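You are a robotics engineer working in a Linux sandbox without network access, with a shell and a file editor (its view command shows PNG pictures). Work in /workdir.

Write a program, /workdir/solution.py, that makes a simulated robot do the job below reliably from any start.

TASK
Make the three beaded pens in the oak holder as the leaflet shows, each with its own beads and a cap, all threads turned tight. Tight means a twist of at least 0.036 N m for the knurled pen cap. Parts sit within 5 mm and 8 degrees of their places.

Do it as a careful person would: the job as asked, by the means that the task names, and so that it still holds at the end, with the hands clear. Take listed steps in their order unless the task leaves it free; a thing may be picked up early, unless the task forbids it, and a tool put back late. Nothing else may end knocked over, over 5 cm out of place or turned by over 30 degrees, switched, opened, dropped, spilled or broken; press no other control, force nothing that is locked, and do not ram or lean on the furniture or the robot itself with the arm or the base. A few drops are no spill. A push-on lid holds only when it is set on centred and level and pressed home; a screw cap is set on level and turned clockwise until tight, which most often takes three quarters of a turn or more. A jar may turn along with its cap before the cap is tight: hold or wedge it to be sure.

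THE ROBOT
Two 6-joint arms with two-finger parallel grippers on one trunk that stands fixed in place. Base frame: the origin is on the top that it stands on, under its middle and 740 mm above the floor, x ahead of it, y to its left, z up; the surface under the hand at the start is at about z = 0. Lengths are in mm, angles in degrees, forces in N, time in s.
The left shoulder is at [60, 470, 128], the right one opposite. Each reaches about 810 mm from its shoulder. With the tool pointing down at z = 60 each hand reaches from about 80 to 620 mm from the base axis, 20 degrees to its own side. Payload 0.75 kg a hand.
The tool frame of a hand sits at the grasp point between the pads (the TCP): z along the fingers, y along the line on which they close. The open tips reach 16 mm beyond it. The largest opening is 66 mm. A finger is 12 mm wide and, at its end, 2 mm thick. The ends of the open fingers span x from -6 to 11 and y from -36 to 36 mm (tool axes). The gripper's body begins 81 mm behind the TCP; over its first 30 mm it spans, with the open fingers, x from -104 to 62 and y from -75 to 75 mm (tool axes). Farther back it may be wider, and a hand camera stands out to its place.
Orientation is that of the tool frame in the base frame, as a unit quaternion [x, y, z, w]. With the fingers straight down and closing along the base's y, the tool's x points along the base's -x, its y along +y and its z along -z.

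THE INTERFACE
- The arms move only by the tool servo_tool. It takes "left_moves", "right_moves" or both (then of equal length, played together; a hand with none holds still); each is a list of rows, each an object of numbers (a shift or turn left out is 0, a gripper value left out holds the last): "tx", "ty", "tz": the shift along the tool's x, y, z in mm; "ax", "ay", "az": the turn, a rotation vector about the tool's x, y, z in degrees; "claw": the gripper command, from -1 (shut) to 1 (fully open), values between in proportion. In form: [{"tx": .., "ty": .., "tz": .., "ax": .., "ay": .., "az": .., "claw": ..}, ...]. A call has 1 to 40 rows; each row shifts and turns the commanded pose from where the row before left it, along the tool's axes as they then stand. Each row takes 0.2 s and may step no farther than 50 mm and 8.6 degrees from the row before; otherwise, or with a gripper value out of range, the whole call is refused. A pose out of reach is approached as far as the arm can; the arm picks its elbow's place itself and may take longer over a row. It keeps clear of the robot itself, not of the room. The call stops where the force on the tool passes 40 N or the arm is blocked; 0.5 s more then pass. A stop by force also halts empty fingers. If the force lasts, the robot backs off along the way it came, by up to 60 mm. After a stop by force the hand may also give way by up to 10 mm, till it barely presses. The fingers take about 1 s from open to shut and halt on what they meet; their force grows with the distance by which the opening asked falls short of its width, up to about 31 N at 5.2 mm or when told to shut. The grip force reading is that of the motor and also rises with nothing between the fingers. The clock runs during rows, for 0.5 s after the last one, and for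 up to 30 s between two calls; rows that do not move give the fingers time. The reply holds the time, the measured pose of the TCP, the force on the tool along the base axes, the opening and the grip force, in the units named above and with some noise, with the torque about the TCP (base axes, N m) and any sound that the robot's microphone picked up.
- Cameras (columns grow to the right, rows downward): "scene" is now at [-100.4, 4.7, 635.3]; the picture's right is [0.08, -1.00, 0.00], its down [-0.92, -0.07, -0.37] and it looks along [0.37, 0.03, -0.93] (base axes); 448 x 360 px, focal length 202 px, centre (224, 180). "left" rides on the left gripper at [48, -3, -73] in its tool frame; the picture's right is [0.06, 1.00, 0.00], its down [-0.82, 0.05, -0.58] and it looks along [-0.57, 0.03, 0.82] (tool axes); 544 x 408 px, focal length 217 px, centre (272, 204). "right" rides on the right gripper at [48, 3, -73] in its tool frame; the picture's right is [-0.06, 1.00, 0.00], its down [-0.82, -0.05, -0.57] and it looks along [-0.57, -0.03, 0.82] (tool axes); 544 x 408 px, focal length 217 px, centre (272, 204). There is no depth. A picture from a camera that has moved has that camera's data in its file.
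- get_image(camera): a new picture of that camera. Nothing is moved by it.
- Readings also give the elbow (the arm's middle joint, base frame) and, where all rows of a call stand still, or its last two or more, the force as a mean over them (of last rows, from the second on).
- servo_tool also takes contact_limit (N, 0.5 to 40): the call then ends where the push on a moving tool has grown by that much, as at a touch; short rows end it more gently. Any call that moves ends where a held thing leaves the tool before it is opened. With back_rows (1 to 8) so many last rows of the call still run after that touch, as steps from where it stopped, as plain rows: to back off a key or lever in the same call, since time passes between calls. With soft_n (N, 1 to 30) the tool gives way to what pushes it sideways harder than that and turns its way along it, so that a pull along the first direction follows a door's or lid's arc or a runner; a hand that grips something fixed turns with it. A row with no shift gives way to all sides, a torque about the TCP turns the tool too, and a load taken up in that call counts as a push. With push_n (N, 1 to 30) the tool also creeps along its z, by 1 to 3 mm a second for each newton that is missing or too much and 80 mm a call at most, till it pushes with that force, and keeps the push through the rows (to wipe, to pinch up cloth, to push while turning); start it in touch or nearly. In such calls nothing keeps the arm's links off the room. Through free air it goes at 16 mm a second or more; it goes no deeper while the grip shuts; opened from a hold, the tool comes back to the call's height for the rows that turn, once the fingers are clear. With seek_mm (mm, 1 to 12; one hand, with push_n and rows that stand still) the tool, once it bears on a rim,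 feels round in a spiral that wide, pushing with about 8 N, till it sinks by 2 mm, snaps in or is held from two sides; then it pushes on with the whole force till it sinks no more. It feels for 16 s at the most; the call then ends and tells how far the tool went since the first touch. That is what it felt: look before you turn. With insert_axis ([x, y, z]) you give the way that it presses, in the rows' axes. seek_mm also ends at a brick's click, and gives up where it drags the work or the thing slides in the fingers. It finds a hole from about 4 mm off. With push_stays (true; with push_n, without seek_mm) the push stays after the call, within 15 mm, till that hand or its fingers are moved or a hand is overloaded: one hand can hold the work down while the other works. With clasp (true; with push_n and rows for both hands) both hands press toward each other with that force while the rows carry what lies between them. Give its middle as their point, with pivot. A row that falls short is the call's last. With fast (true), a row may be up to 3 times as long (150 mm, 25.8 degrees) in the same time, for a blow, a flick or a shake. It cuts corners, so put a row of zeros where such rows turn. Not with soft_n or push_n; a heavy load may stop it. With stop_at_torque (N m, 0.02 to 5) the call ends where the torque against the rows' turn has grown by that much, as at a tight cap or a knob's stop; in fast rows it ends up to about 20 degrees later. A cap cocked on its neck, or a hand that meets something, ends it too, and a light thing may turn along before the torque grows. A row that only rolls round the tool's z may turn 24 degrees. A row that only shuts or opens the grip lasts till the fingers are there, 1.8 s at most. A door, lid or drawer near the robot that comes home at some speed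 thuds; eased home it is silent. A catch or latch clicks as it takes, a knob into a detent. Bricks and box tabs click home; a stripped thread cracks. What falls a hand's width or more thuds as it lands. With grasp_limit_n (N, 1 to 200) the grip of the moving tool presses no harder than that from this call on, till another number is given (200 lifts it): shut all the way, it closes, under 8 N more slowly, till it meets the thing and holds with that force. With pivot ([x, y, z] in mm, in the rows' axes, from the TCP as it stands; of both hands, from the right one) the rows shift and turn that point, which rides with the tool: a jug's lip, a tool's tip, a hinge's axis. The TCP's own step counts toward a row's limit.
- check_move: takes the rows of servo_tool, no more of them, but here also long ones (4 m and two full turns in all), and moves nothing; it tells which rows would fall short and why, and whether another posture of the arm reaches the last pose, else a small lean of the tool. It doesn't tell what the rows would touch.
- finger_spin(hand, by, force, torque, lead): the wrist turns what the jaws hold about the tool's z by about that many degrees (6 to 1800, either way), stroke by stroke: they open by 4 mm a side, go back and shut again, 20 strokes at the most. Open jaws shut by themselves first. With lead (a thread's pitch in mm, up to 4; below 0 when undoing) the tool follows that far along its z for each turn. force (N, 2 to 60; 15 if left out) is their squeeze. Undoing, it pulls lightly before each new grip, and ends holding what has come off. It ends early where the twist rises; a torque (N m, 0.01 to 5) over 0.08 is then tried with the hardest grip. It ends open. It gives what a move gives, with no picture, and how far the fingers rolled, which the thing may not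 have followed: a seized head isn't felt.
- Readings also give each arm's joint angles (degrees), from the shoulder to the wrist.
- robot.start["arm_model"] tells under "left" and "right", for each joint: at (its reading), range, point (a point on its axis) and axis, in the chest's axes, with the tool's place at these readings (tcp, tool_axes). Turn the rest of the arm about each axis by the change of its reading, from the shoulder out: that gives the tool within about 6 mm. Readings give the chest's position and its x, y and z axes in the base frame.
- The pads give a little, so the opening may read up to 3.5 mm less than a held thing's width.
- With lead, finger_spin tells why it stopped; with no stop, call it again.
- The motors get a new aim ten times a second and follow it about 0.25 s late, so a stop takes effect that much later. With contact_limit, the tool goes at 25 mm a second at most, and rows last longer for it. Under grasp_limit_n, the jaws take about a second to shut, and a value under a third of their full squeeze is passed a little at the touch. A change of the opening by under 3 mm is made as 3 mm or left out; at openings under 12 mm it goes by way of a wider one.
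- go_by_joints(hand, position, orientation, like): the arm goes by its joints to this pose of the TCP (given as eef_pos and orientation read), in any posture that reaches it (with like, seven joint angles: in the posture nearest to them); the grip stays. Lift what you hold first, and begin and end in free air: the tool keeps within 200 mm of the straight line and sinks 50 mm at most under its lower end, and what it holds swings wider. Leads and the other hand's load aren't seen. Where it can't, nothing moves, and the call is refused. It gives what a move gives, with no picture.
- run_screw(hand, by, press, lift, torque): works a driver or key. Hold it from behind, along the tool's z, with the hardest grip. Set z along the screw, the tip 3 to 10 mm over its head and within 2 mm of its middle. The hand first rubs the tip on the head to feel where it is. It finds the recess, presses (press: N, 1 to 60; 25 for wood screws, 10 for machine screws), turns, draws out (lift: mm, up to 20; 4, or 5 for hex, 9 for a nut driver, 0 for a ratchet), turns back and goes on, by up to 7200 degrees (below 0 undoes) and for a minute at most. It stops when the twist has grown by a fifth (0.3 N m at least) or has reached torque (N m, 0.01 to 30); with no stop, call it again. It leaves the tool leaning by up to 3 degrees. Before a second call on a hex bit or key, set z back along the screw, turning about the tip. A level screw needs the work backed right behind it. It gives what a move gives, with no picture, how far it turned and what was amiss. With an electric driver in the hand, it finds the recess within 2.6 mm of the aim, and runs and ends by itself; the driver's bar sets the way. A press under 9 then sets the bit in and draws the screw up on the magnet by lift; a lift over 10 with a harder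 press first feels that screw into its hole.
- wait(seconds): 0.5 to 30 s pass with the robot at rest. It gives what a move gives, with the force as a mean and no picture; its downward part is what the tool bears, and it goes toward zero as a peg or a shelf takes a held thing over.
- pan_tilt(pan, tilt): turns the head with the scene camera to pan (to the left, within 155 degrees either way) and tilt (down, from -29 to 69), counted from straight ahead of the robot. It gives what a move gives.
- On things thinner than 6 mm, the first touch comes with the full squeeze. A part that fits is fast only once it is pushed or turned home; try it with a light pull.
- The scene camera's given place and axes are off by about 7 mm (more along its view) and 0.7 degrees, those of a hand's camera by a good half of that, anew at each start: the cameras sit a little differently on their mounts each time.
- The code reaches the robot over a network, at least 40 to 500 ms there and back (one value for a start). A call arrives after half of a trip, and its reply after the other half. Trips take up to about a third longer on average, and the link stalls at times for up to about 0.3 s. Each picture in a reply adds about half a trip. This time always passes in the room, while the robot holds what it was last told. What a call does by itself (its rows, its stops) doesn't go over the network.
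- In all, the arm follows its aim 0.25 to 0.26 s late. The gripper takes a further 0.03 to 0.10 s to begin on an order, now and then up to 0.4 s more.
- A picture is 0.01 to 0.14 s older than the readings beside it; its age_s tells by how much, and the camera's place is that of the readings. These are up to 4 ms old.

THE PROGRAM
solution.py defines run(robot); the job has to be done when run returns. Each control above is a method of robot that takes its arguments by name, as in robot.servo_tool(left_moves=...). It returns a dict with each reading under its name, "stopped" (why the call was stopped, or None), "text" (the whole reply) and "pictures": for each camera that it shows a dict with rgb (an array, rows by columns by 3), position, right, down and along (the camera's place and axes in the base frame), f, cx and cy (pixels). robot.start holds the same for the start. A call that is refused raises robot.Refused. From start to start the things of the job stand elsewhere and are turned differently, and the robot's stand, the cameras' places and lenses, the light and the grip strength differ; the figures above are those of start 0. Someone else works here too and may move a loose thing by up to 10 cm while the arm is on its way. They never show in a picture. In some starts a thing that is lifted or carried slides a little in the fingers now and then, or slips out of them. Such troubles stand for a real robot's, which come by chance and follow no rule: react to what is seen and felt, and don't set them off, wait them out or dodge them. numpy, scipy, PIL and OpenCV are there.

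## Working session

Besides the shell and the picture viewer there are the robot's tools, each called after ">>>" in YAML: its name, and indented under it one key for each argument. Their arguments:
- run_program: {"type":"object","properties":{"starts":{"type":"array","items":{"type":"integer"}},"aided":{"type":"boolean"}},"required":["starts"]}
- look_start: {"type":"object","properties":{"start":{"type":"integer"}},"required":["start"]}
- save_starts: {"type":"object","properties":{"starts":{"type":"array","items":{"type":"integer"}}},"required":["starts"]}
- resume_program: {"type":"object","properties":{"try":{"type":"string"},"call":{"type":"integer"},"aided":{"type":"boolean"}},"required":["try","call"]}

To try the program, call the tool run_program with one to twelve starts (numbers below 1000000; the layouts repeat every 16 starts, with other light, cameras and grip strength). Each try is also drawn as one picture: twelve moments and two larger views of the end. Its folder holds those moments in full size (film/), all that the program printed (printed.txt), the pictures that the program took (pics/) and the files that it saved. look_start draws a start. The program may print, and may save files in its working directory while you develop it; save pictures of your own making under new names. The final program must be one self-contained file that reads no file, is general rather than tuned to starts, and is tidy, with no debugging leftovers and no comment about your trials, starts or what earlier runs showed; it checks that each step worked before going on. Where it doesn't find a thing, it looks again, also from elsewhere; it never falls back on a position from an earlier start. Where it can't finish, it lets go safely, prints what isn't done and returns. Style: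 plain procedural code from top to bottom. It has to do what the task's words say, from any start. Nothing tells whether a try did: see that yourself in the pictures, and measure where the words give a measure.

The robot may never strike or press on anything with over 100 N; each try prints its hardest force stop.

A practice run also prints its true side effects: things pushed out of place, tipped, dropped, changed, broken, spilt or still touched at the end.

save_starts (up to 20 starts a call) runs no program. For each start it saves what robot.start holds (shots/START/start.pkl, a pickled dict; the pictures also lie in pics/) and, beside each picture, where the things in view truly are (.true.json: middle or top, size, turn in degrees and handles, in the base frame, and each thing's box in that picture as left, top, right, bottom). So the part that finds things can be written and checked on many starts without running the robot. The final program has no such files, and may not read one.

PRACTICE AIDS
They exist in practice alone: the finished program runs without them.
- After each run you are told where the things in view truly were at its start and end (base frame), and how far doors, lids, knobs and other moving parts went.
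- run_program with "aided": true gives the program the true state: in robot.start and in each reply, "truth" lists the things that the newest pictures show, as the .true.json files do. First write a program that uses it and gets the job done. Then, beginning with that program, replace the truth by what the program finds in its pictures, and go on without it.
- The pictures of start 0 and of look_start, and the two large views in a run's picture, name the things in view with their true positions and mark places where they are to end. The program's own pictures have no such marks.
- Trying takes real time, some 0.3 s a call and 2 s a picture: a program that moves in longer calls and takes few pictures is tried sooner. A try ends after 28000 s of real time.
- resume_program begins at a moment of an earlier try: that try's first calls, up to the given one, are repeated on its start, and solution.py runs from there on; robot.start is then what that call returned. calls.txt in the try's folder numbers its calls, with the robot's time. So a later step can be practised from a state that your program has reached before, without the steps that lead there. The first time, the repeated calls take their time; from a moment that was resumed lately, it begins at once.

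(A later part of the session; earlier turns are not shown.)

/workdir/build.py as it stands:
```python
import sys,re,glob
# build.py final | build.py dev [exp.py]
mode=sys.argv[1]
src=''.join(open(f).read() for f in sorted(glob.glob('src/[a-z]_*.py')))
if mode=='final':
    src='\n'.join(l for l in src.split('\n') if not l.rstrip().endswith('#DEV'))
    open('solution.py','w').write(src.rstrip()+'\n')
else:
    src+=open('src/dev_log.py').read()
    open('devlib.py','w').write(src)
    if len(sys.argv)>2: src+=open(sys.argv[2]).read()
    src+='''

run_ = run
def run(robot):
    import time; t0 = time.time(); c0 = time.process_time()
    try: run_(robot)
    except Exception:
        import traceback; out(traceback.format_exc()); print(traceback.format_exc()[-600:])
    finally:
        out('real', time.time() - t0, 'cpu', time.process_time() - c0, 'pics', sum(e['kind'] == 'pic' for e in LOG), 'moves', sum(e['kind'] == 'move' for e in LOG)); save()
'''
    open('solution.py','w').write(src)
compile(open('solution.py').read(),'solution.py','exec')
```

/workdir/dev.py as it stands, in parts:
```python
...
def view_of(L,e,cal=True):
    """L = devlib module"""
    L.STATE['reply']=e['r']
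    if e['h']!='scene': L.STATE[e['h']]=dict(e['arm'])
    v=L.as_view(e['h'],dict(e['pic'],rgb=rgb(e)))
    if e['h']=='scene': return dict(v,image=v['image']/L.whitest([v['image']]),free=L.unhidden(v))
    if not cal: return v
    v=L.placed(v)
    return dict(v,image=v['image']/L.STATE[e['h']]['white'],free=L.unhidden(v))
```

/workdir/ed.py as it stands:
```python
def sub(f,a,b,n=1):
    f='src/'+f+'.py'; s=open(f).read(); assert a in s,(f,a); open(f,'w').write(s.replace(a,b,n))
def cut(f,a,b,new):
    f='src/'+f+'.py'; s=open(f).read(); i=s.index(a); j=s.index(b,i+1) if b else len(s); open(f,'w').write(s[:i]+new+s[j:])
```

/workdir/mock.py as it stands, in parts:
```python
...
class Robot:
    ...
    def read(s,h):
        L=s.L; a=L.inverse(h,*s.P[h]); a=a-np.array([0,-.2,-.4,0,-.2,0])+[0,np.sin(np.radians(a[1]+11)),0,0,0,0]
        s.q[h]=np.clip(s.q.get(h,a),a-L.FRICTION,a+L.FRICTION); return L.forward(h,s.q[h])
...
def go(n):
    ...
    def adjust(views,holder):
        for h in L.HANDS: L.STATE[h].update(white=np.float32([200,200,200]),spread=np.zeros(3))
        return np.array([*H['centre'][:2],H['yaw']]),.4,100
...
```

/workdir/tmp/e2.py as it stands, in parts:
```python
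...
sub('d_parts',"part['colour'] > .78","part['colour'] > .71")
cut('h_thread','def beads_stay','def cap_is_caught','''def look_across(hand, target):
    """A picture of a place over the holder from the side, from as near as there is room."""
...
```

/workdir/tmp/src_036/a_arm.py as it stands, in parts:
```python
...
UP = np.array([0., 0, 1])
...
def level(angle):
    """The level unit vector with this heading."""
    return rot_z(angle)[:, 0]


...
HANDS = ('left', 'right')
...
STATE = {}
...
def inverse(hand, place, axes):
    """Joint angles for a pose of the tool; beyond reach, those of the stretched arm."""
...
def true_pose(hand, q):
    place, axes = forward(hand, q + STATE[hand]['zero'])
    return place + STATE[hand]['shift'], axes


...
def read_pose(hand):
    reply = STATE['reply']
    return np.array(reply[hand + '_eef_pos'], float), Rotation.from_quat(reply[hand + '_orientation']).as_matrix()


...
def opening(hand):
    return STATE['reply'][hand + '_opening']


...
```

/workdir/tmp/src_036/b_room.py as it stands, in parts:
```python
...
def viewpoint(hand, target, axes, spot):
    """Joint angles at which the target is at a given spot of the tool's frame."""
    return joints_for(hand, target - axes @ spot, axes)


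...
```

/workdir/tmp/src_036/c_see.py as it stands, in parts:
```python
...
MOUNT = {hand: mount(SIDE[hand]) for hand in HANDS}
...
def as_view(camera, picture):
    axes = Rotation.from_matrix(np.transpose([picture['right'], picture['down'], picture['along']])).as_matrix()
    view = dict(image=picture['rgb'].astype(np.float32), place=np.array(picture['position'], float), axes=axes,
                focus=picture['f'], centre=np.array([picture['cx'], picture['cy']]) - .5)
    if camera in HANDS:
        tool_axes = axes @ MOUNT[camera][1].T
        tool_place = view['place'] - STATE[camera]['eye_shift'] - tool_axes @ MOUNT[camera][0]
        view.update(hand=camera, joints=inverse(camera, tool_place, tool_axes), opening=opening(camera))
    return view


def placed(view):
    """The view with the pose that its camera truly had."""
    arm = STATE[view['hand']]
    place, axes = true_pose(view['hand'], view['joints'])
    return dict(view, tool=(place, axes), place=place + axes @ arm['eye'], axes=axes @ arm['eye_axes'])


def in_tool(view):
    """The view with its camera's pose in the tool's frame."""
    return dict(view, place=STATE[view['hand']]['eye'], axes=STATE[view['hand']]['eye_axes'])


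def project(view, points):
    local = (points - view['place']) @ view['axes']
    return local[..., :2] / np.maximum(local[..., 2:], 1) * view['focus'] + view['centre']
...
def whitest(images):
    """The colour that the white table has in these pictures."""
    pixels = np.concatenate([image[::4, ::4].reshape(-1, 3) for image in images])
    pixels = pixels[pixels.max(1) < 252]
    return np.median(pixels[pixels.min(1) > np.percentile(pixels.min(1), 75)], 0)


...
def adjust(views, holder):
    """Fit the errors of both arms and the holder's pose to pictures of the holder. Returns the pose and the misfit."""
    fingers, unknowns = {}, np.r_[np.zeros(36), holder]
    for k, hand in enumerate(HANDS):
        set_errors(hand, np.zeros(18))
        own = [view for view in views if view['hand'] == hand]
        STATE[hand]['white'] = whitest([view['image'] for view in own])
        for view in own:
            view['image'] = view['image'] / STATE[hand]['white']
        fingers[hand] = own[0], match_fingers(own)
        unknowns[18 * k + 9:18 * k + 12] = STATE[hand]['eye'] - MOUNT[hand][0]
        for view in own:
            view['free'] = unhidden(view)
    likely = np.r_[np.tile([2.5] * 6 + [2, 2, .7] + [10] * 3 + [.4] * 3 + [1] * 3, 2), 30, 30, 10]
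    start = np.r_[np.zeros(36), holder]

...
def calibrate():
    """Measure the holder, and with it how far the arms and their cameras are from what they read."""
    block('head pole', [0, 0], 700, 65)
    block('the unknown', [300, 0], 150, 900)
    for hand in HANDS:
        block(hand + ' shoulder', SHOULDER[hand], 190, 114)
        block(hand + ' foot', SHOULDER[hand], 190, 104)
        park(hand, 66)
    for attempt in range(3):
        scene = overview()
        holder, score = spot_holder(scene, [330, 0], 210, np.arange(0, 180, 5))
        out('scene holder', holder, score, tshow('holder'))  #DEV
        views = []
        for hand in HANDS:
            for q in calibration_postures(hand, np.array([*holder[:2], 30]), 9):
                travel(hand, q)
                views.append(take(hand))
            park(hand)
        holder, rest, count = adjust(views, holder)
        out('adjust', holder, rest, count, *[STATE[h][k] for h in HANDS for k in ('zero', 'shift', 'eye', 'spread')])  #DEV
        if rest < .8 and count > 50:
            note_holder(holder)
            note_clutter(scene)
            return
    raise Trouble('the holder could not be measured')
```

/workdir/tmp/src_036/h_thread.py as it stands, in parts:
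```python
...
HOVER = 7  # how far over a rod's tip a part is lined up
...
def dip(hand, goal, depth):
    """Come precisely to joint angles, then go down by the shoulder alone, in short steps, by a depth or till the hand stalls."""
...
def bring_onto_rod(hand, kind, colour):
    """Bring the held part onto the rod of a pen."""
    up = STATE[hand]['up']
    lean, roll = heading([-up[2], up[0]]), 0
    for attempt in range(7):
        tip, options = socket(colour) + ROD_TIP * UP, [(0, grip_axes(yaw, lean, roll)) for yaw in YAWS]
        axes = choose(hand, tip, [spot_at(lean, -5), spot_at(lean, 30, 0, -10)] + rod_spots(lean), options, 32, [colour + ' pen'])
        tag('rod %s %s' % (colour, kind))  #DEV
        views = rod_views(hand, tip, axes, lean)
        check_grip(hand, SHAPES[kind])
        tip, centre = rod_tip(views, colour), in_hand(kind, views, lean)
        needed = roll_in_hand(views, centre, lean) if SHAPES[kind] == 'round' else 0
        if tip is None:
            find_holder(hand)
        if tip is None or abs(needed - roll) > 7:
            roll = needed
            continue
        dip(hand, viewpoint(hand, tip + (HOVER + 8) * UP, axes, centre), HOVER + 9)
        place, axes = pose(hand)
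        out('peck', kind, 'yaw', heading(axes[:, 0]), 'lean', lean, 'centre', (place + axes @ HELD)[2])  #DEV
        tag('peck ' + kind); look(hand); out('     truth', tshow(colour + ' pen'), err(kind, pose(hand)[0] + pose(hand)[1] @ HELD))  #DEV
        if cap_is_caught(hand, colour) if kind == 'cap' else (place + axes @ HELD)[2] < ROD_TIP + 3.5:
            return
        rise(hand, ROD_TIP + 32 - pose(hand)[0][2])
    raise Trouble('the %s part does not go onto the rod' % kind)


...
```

```bash
cd /workdir && cat ed.py && python - <<'E'
from ed import *
sub('a_arm',"""    for hand in HANDS:
        place, axes = read_pose(hand)
        STATE[hand] = dict(zero=np.zeros(6), shift=np.zeros(3), sag=np.array([0, -.2, -.4, 0, -.2, 0]),
                           eye=MOUNT[hand][0], eye_axes=MOUNT[hand][1], load=np.zeros((0, 3)), origin=None,
                           eye_shift=robot.start['pictures'][hand]['position'] - place - axes @ MOUNT[hand][0])
""","""    for hand in HANDS:
        STATE[hand] = dict(zero=np.zeros(6), shift=np.zeros(3), sag=np.array([0, -.2, -.4, 0, -.2, 0]),
                           load=np.zeros((0, 3)), origin=None)
""")
cut('c_see',"    if camera in HANDS:\n        tool_axes","def in_tool(view):",'''    if camera in HANDS:
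        view.update(hand=camera, reading=read_pose(camera), opening=opening(camera))
    return view


def fit_given_place(views):
    """The offsets, in the base frame and in the tool's, at which a camera's given place lies from the tool's reading."""
    rows = np.concatenate([np.c_[np.eye(3), view['reading'][1]] for view in views])
    offsets = np.concatenate([view['place'] - view['reading'][0] for view in views])
    return least_squares(lambda given: rows @ given - offsets, np.r_[0, 0, 0, MOUNT[views[0]['hand']][0]], loss='soft_l1', f_scale=.3).x


def placed(view):
    """The view with the pose that its camera truly had. Its given pose tells what the joints read at that moment."""
    hand, arm = view['hand'], STATE[view['hand']]
    axes = view['axes'] @ MOUNT[hand][1].T
    place, axes = true_pose(hand, inverse(hand, view['place'] - np.c_[np.eye(3), axes] @ arm['given'], axes))
    return dict(view, place=place + axes @ arm['eye'], axes=axes @ arm['eye_axes'])


''')
sub('c_see',"""        STATE[hand]['white'] = whitest([view['image'] for view in own])
""","""        STATE[hand].update(white=whitest([view['image'] for view in own]), given=fit_given_place(own))
""")
sub('h_thread',"""        dip(hand, viewpoint(hand, tip + (HOVER + 8) * UP, axes, centre), HOVER + 9)
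""","""        aside = 1.2 * level(137 * attempt) * (attempt > 1)  # later tries feel round the place
        dip(hand, viewpoint(hand, tip + aside + (HOVER + 8) * UP, axes, centre), HOVER + 9)
""")
s=open('dev.py').read()
s=s.replace("    if e['h']!='scene': L.STATE[e['h']]=dict(e['arm'])\n","    if e['h']!='scene':\n        L.STATE[e['h']]=dict(e['arm'])\n        if 'eye_shift' in e['arm']: L.STATE[e['h']]['given']=np.r_[e['arm']['eye_shift'],L.MOUNT[e['h']][0]]\n")
open('dev.py','w').write(s)
s=open('mock.py').read()
s=s.replace("spread=np.zeros(3))","spread=np.zeros(3),eye=L.MOUNT[h][0],eye_axes=L.MOUNT[h][1],given=np.r_[0,0,0,L.MOUNT[h][0]])")
open('mock.py','w').write(s)
E
grep -n "\['tool'\]\|\['joints'\]\|eye_shift" src/*.py; sed -n '/^def as_view/,/^def in_tool/p' src/c_see.py; python build.py dev exp.py; python v.py 036_start24 -t "top blue" "side blue" "hover blue" -c 5 -k 172 104 372 304 -s 2 -g .8 -n 0 15; awk '$1>1120 && $1<1330' runs/036_start24/out.txt | grep -E "examine|TROUBLE|grip|hover|lying|no way|THREAD|tight|arrive" | cut -c1-230
```

```text
def sub(f,a,b,n=1):
    f='src/'+f+'.py'; s=open(f).read(); assert a in s,(f,a); open(f,'w').write(s.replace(a,b,n))
def cut(f,a,b,new):
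    f='src/'+f+'.py'; s=open(f).read(); i=s.index(a); j=s.index(b,i+1) if b else len(s); open(f,'w').write(s[:i]+new+s[j:])
def as_view(camera, picture):
    axes = Rotation.from_matrix(np.transpose([picture['right'], picture['down'], picture['along']])).as_matrix()
    view = dict(image=picture['rgb'].astype(np.float32), place=np.array(picture['position'], float), axes=axes,
                focus=picture['f'], centre=np.array([picture['cx'], picture['cy']]) - .5)
    if camera in HANDS:
        view.update(hand=camera, reading=read_pose(camera), opening=opening(camera))
    return view


def fit_given_place(views):
    """The offsets, in the base frame and in the tool's, at which a camera's given place lies from the tool's reading."""
    rows = np.concatenate([np.c_[np.eye(3), view['reading'][1]] for view in views])
    offsets = np.concatenate([view['place'] - view['reading'][0] for view in views])
    return least_squares(lambda given: rows @ given - offsets, np.r_[0, 0, 0, MOUNT[views[0]['hand']][0]], loss='soft_l1', f_scale=.3).x


def placed(view):
    """The view with the pose that its camera truly had. Its given pose tells what the joints read at that moment."""
    hand, arm = view['hand'], STATE[view['hand']]
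    axes = view['axes'] @ MOUNT[hand][1].T
    place, axes = true_pose(hand, inverse(hand, view['place'] - np.c_[np.eye(3), axes] @ arm['given'], axes))
    return dict(view, place=place + axes @ arm['eye'], axes=axes @ arm['eye_axes'])


def in_tool(view):
1120.6 hover [-0.5  1.5  0. ] 1.14 1.0 grip [ 3.57 92.4  38.  ]
1126.3 arrive 3 [0.69 0.26 0.64]
1127.7 grip cube 15.2 height 0.54
1144.2 arrive 5 [-0.23  0.34  0.52]
1155.6 examine blue [ 335.5 -254.6   18.8] clear 0.58 colour 1.0 [-0.06  0.86  0.5 ] -0.0 [0. 0. 1.] ('err', array([ 1.09, -3.65,  2.8 ]), 90)
1155.6 TROUBLE in put_on no blue part was found
1164.0 THREADED blue 0.5 0.0 [  4.6  -5.2 130. ] ('err', array([-109.73,  284.42,  114.  ]), 90)
1263.1 examine blue [ 334.05 -251.3    16.8 ] clear 0.96 colour 1.0 [0.42 0.   0.91] -0.03 [0. 0. 1.] ('err', array([-0.36, -0.35,  0.8 ]), 90)
1273.5 lying [ 334.15 -251.2    16.6 ] 0.94 [-0.42  0.91  0.  ] 0.28 ('err', array([-0.26, -0.25,  0.6 ]), 90)
1280.5 hover [0.3 0.  0. ] 1.17 1.0 grip [  3.57 -65.4   38.  ]
1282.6 arrive 1 [0.08 0.67 1.01]
1284.0 grip cube 15.2 height 0.71
1293.0 arrive 1 [0.7  0.06 0.58]
1304.2 examine blue [ 370.9 -261.    21.6] clear 0.94 colour 1.0 [-0.08  0.02  1.  ] 0.59 [0. 0. 1.] ('err', array([-0.59, -0.35,  5.6 ]), 0)
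1305.8 hover [ 0.3 -0.1  0. ] 1.06 1.0 grip [  0.  289.2  29. ]
1309.7 arrive 2 [-0.48 -0.52  0.52]
1311.1 grip cube 15.2 height 0.42
```

View /workdir/tmp/m.png

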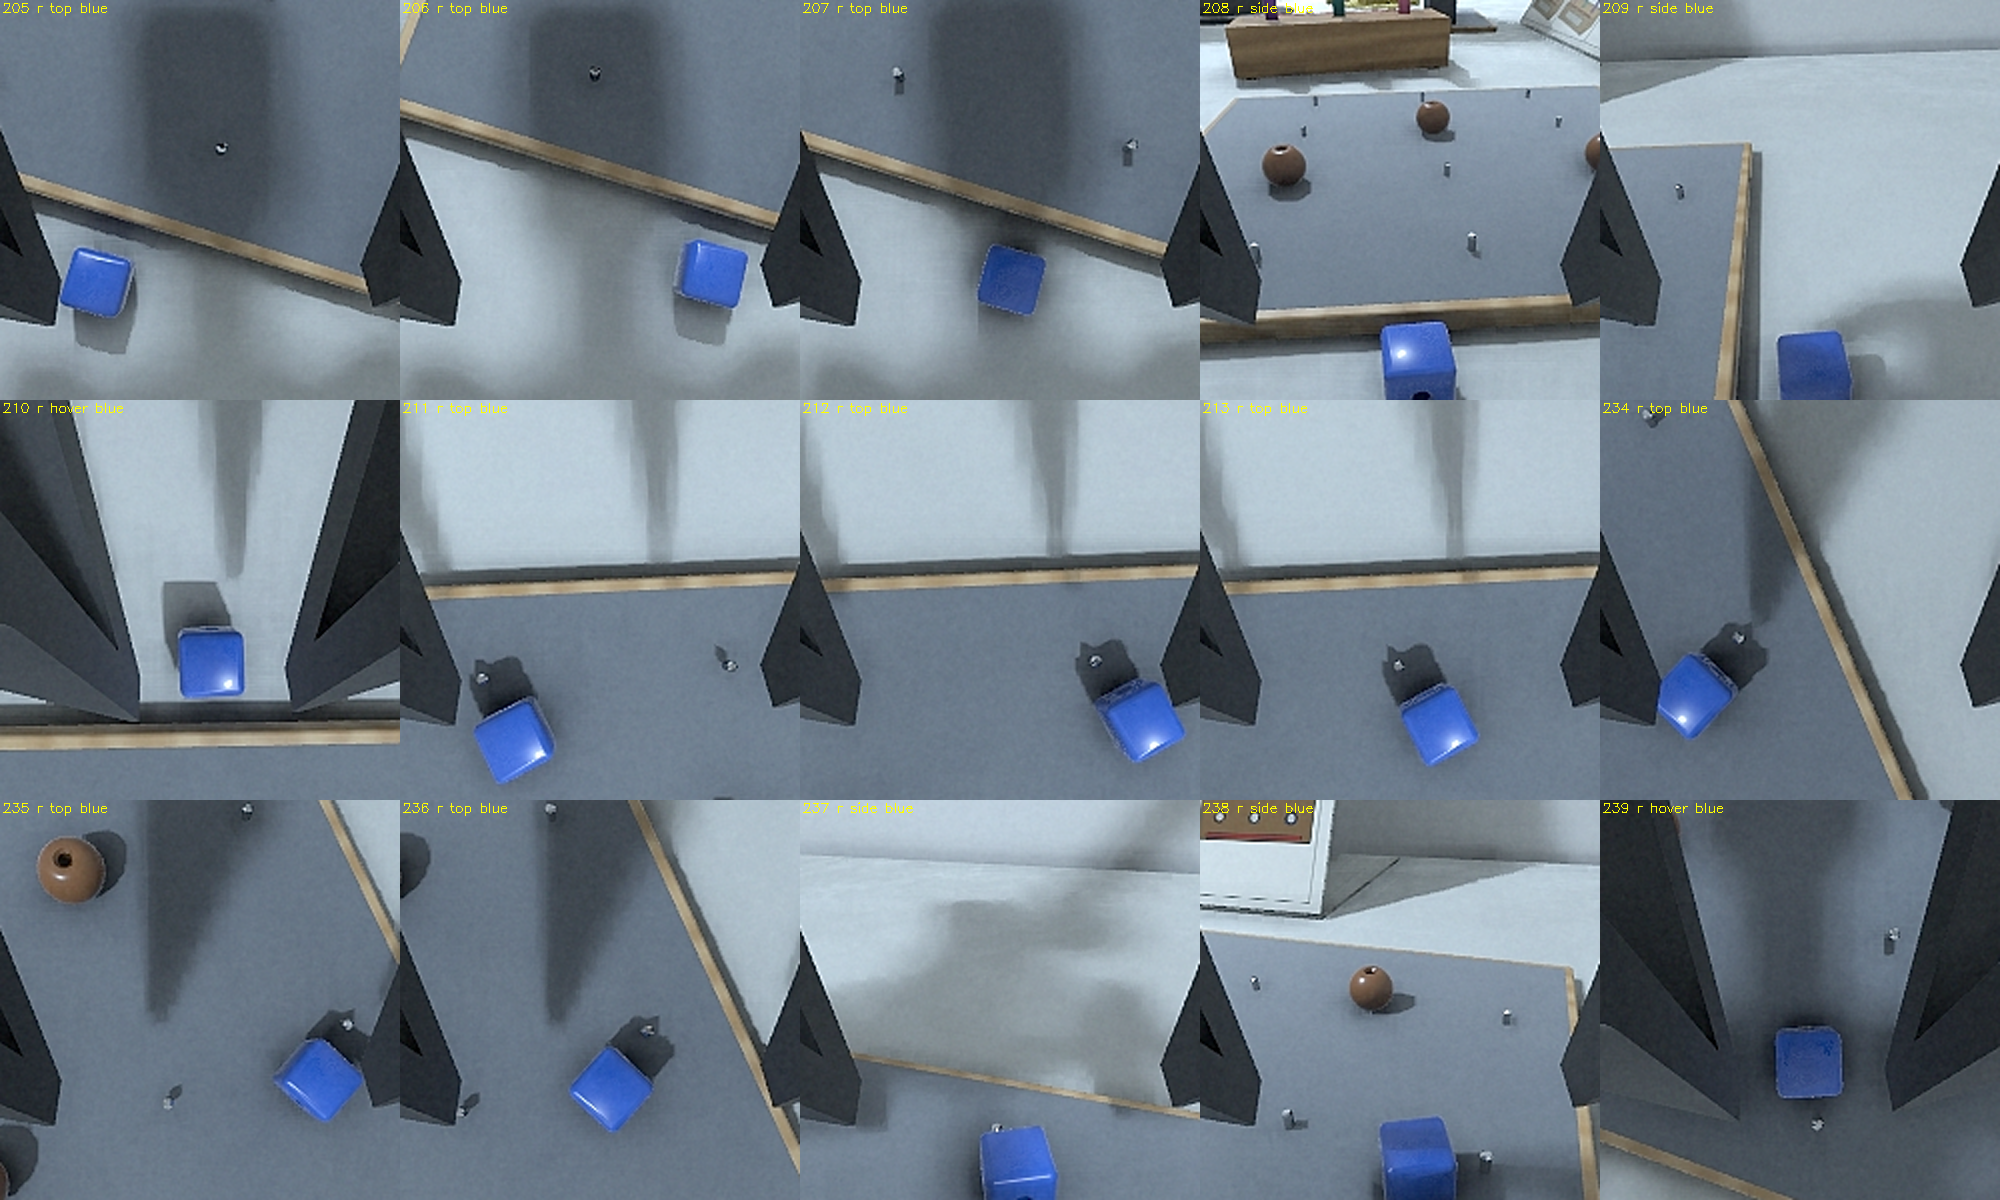

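View /workdir/runs/036_start28/film.png

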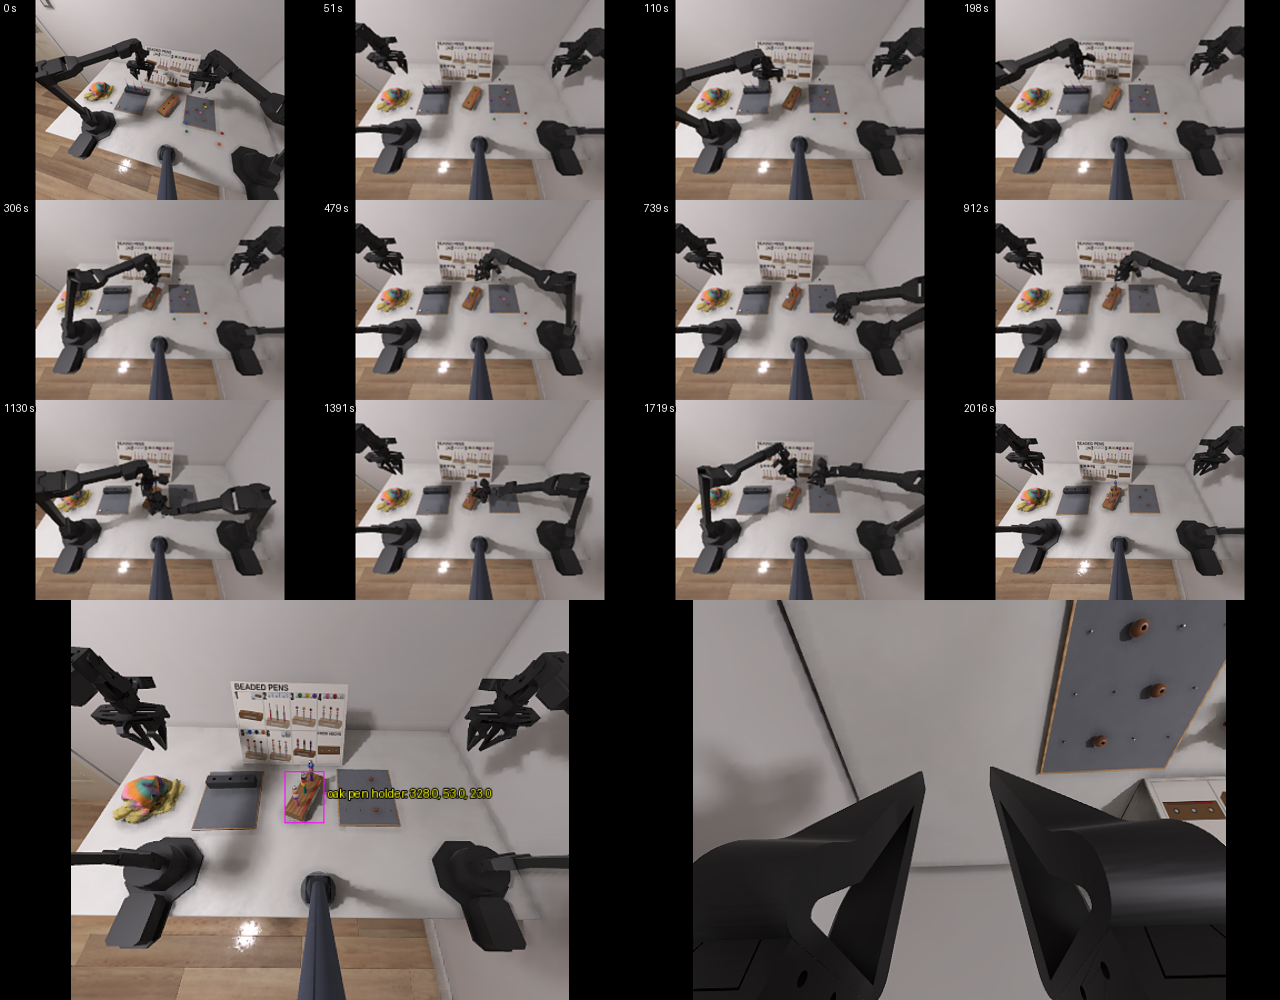

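```bash
cd /workdir; ls runs/036_start28/film
```

```text
00_0s.png
01_51s.png
02_110s.png
03_198s.png
04_306s.png
05_479s.png
06_739s.png
07_912s.png
08_1130s.png
09_1391s.png
10_1719s.png
11_2016s.png
```

```bash
cd /workdir && python build.py final && wc -l solution.py && python - <<'E'
import ast,re
s=open('solution.py').read(); t=ast.parse(s)
names=[n.name for n in t.body if isinstance(n,(ast.FunctionDef,ast.ClassDef))]
for n in t.body:
    if isinstance(n,ast.Assign):
        for x in ast.walk(n.targets[0]):
            if isinstance(x,ast.Name): names.append(x.id)
for n in names:
    if len(re.findall(r'\b'+n+r'\b',s))<2: print('unused',n)
for f in ast.walk(t):
    if isinstance(f,ast.FunctionDef):
        st={x.id for x in ast.walk(f) if isinstance(x,ast.Name) and isinstance(x.ctx,ast.Store)}|{a.arg for a in f.args.args}
        ld={x.id for x in ast.walk(f) if isinstance(x,ast.Name) and isinstance(x.ctx,ast.Load)}
        if st-ld-{'_'}: print('unused local',f.name,st-ld)
        sh=st&set(names)
        if sh: print('shadow',f.name,sh)
        if not ast.get_docstring(f) and f in t.body: print('nodoc',f.name,f.end_lineno-f.lineno,end='; ')
L=s.split('\n'); print(); print([(k,sum(len(l)>k for l in L)) for k in (100,120,130,140,150)])
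E
python -m pyflakes solution.py 2>&1 | head -3
```

```text
1681 solution.py
nodoc turn 1; nodoc turn_of 1; nodoc rot_y 2; nodoc rot_z 2; nodoc norm 1; nodoc unit 1; nodoc heading 1; nodoc wrap 1; nodoc rot_x 1; nodoc outward 1; nodoc true_pose 2; nodoc read_pose 2; nodoc read_joints 1; nodoc pose 1; nodoc opening 1; shadow upward {'rise'}
nodoc unnote_hand 1; nodoc park 3; nodoc as_view 6; nodoc project 2; nodoc ray 2; nodoc at_height 2; nodoc misfit 1; unused local spot_holder {'green'}
shadow spot_holder {'fits'}
nodoc note_holder 4; unused local find_holder {'attempt'}
nodoc finger_edges 5; unused local calibrate {'attempt', 'score'}
nodoc ramp 1; shadow changes {'order'}
nodoc upright 1; shadow fit_part {'fits'}
nodoc fits 1; nodoc nearer 1; shadow note_board {'fits'}
shadow spot_at {'rise'}
nodoc check_grip 2; unused local fetch {'attempt'}
nodoc rod_views 1; unused local pen_is_in {'tip'}
unused local turn_cap {'turned'}
nodoc free_hands 2; nodoc run 18; shadow redness {'pose'}
shadow best_of {'fits'}

[(100, 195), (120, 65), (130, 23), (140, 7), (150, 0)]
python3.13: No module named pyflakes
```

```bash
cd /workdir && grep -nE '^.{126,}$' src/[a-j]_*.py | grep -v '#DEV'
```

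```text
src/a_arm.py:83:    """Fingers down, the camera's side towards the heading yaw, the tips leaning that way, and all that rolled to the side."""
src/a_arm.py:218:    """Come to joint angles precisely: always by the same run-up, with an aim that leads by what the joints mostly trailed."""
src/b_room.py:72:        routes.append((min((clearances(hand, route, jaws, spare) - wanted).min(), lowest - 52 * far, 0), -len(routes), route))
src/c_see.py:34:    return least_squares(lambda given: rows @ given - offsets, np.r_[0, 0, 0, MOUNT[views[0]['hand']][0]], loss='soft_l1', f_scale=.3).x
src/c_see.py:108:    """Pictures with the target at each of some spots of the tool's frame: at the first choice of spots for which there is room."""
src/c_see.py:177:    stripe = [edge([-STRIPE_END, y, HOLDER_TOP], [STRIPE_END, y, HOLDER_TOP], middle, 12) for y in (STRIPE_FRONT, STRIPE_BACK)]
src/c_see.py:178:    stripe += [edge([x, middle[1] - 1, HOLDER_TOP], [x, middle[1] + 1, HOLDER_TOP], middle, 2) for x in (-STRIPE_END, STRIPE_END)]
src/c_see.py:180:    holes = [np.stack([[x, 0, HOLDER_TOP] + HOLE * ring, np.cross(UP, ring), [x, 0, HOLDER_TOP] + 0 * ring]) for x in (-PITCH, 0, PITCH)]
src/c_see.py:220:        return np.concatenate([(trial - holder) / 3] + [misfit(from_holder(view, trial), *found) + spread for view, match in zip(views, matches)
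src/c_see.py:248:        options = [(10 * abs(level(yaw - last[2])[0]) + abs(lean - 10) / 4, grip_axes(yaw, lean)) for yaw in YAWS for lean in (-5, 10, 25)]
src/c_see.py:312:            parts += [(misfit(local, *found) + spread) / noise for found, spread in zip(match, STATE[view['hand']]['spread'])]
src/d_parts.py:41:    return ramp(np.abs(wrap(hue - HUES[kind])), 24 if kind in ('green', 'blue', 'purple', 'teal') else 15, 7) * ramp(saturation, .22, .36) * strong
src/d_parts.py:84:        maps['felt'][area] += cv2.filter2D(ramp(flat.max(2), .65, .55) * ramp(np.ptp(flat, axis=2), .15, .1), -1, disc(0, 17)) ** 4 * weight
src/d_parts.py:123:    """The pose near a place in which a part's outline and colour fit the pictures best. A pale part's shadow does not count."""
src/d_parts.py:154:    inside = [sample(like, project(view, part['centre']) + .8 * silhouette(view, corners @ part['axes'].T, part['centre'])[0])
src/d_parts.py:160:    """The pose of a cap near a place. It glitters, unlike flat things, and where it lies, the lines of its knurl run along its axis."""
src/e_survey.py:3:OUTLOOKS = np.array([[130, 170, 0], [250, 150, 0], [370, 150, 0], [485, 150, 0], [485, 380, 0], [370, 380, 0], [250, 380, 0], [150, 300, 0]])
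src/e_survey.py:15:    options = [(8 * abs(level(yaw)[1]) + abs(lean - 12) / 3, grip_axes(yaw, lean)) for yaw in YAWS for lean in (-20, -5, 12, 30)]
src/e_survey.py:48:            STATE['pens'][colour] = [place * [1, 1, 0] for place in peaks(cv2.GaussianBlur(scores, (0, 0), 1), field, 21, .3)]
src/e_survey.py:62:        weight = sample(view['free'], pixels) * (norm(field - view['place']) < 1.45 * view['place'][2]) * (view['hand'] == hand)
src/e_survey.py:84:    STATE['blocks'] = {name: box for name, box in STATE['blocks'].items() if name[0] != 'part' or norm(box[:2] - place[:2]) > reach}
src/e_survey.py:85:    STATE['parts'] = {kind: [other for other in places if norm(other - place) > reach] for kind, places in STATE['parts'].items()}
src/f_pick.py:3:WIDTHS = dict(round=(14.5, 19), cube=(13, 17.5), faceted=(14, 21), cap=(11, 14.4), pen=(7.3, 11.7), rough=(9, 24))  # readings of the opening
src/f_pick.py:15:    enough = [lean for lean in leans if sum(leeway(viewpoint(hand, beyond, grip_axes(yaw, lean), HELD)) > 4 for yaw in YAWS) > 2]
src/f_pick.py:76:        options = [(abs(wrap(2 * (yaw - facing))) / 6 + abs(lean + 25) / 2, grip_axes(yaw, lean)) for yaw in YAWS for lean in (-25, -15, -5)]
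src/f_pick.py:86:    choices = [[spot_at(LEAN, height, side) for side in (-apart, apart, 0)] for height, apart in ((32, 30), (32, 12), (75, 12))]
src/f_pick.py:93:    if not fits(part) or kind in LOOK_ALIKE and fit_part(views, LOOK_ALIKE[kind], near, 9, heights)['score'] > part['score'] + .05:
src/f_pick.py:129:    """Take a part with the best of some (drawback, yaw, lean) grips, and return that grip. A rough grip makes do with less room."""
src/f_pick.py:132:    options = [(drawback + crowding(part, yaw) + 8 * sum(abs(wrap(2 * (yaw - tried))) < 40 for tried in failures(centre)), grip_axes(yaw, lean))
src/f_pick.py:138:    again = fit_part([look_at(hand, centre, axes, spot_at(grip[2], 25), 32)], part['kind'], centre, 3, [centre[2]], [part['axes']])
src/f_pick.py:151:    put_down(hand, place, choose(hand, place, [HELD, spot_at(lean, 30)], [(0, grip_axes(yaw, lean)) for yaw in YAWS], 32, BOARDS), 30)
src/f_pick.py:160:    after = {(yaw, lean): np.clip(lean - swing, -44, 38) for yaw, swing in swings.items() for lean in (38, 29, 10, -10, -30, -42)}
src/f_pick.py:170:    grips = [(np.abs(wrap(yaw - good)).min() / 3 + abs(lean - 10) / 10, yaw, lean) for yaw in yaws for lean in (38, 29, 10, -10, -30)]
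src/g_pens.py:14:    """The place of a rod's tip near a given one, and how well it shows: as a bright disc, with two edges where it is bare."""
src/g_pens.py:15:    layers = [np.dstack([changes(view['image'], .7), cv2.GaussianBlur(np.log(view['image'].min(2) + .2), (0, 0), .7)]) for view in views]
src/g_pens.py:89:    return rod_views(hand, tip, choose(hand, tip, rod_spots(LEAN), [(0, grip_axes(yaw, LEAN)) for yaw in YAWS], 32), LEAN, 32)
src/h_thread.py:24:    """The roll of the hand that sets a round bead upright, which the fingers may have turned as they shut. The hole's rim shows it."""
src/h_thread.py:54:    """Come precisely to joint angles, then go down by the shoulder alone, in short steps, by a depth or till the hand stalls."""
src/h_thread.py:69:    options = [(12 * along[yaw] + abs(lean + 60) / 5, grip_axes(yaw, lean)) for yaw in YAWS for lean in (-30, -45, -60, -72) if along[yaw] < .92]
src/h_thread.py:89:    """A cap goes on by only 3 mm, but then carries its pen. Lift it by the height of a bead to see that, and set the pen down again."""
src/h_thread.py:104:        axes = choose(hand, tip, [spot_at(lean, -5), spot_at(lean, 30, 0, -10)] + rod_spots(lean), options, 32, [colour + ' pen'])
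src/i_caps.py:9:    """Joint angles on the way on which a hand reaches for a pen's barrel from the side, its camera low and facing the beads."""
src/i_caps.py:17:    """The score and the hand's axes of the clockwise stroke about a cap that is longest, up to 100 degrees, and most upright."""
src/i_caps.py:62:    """Whether a cap has had all its turns and the last strokes took clearly more twist than the first ones, or twice as many turns."""
```

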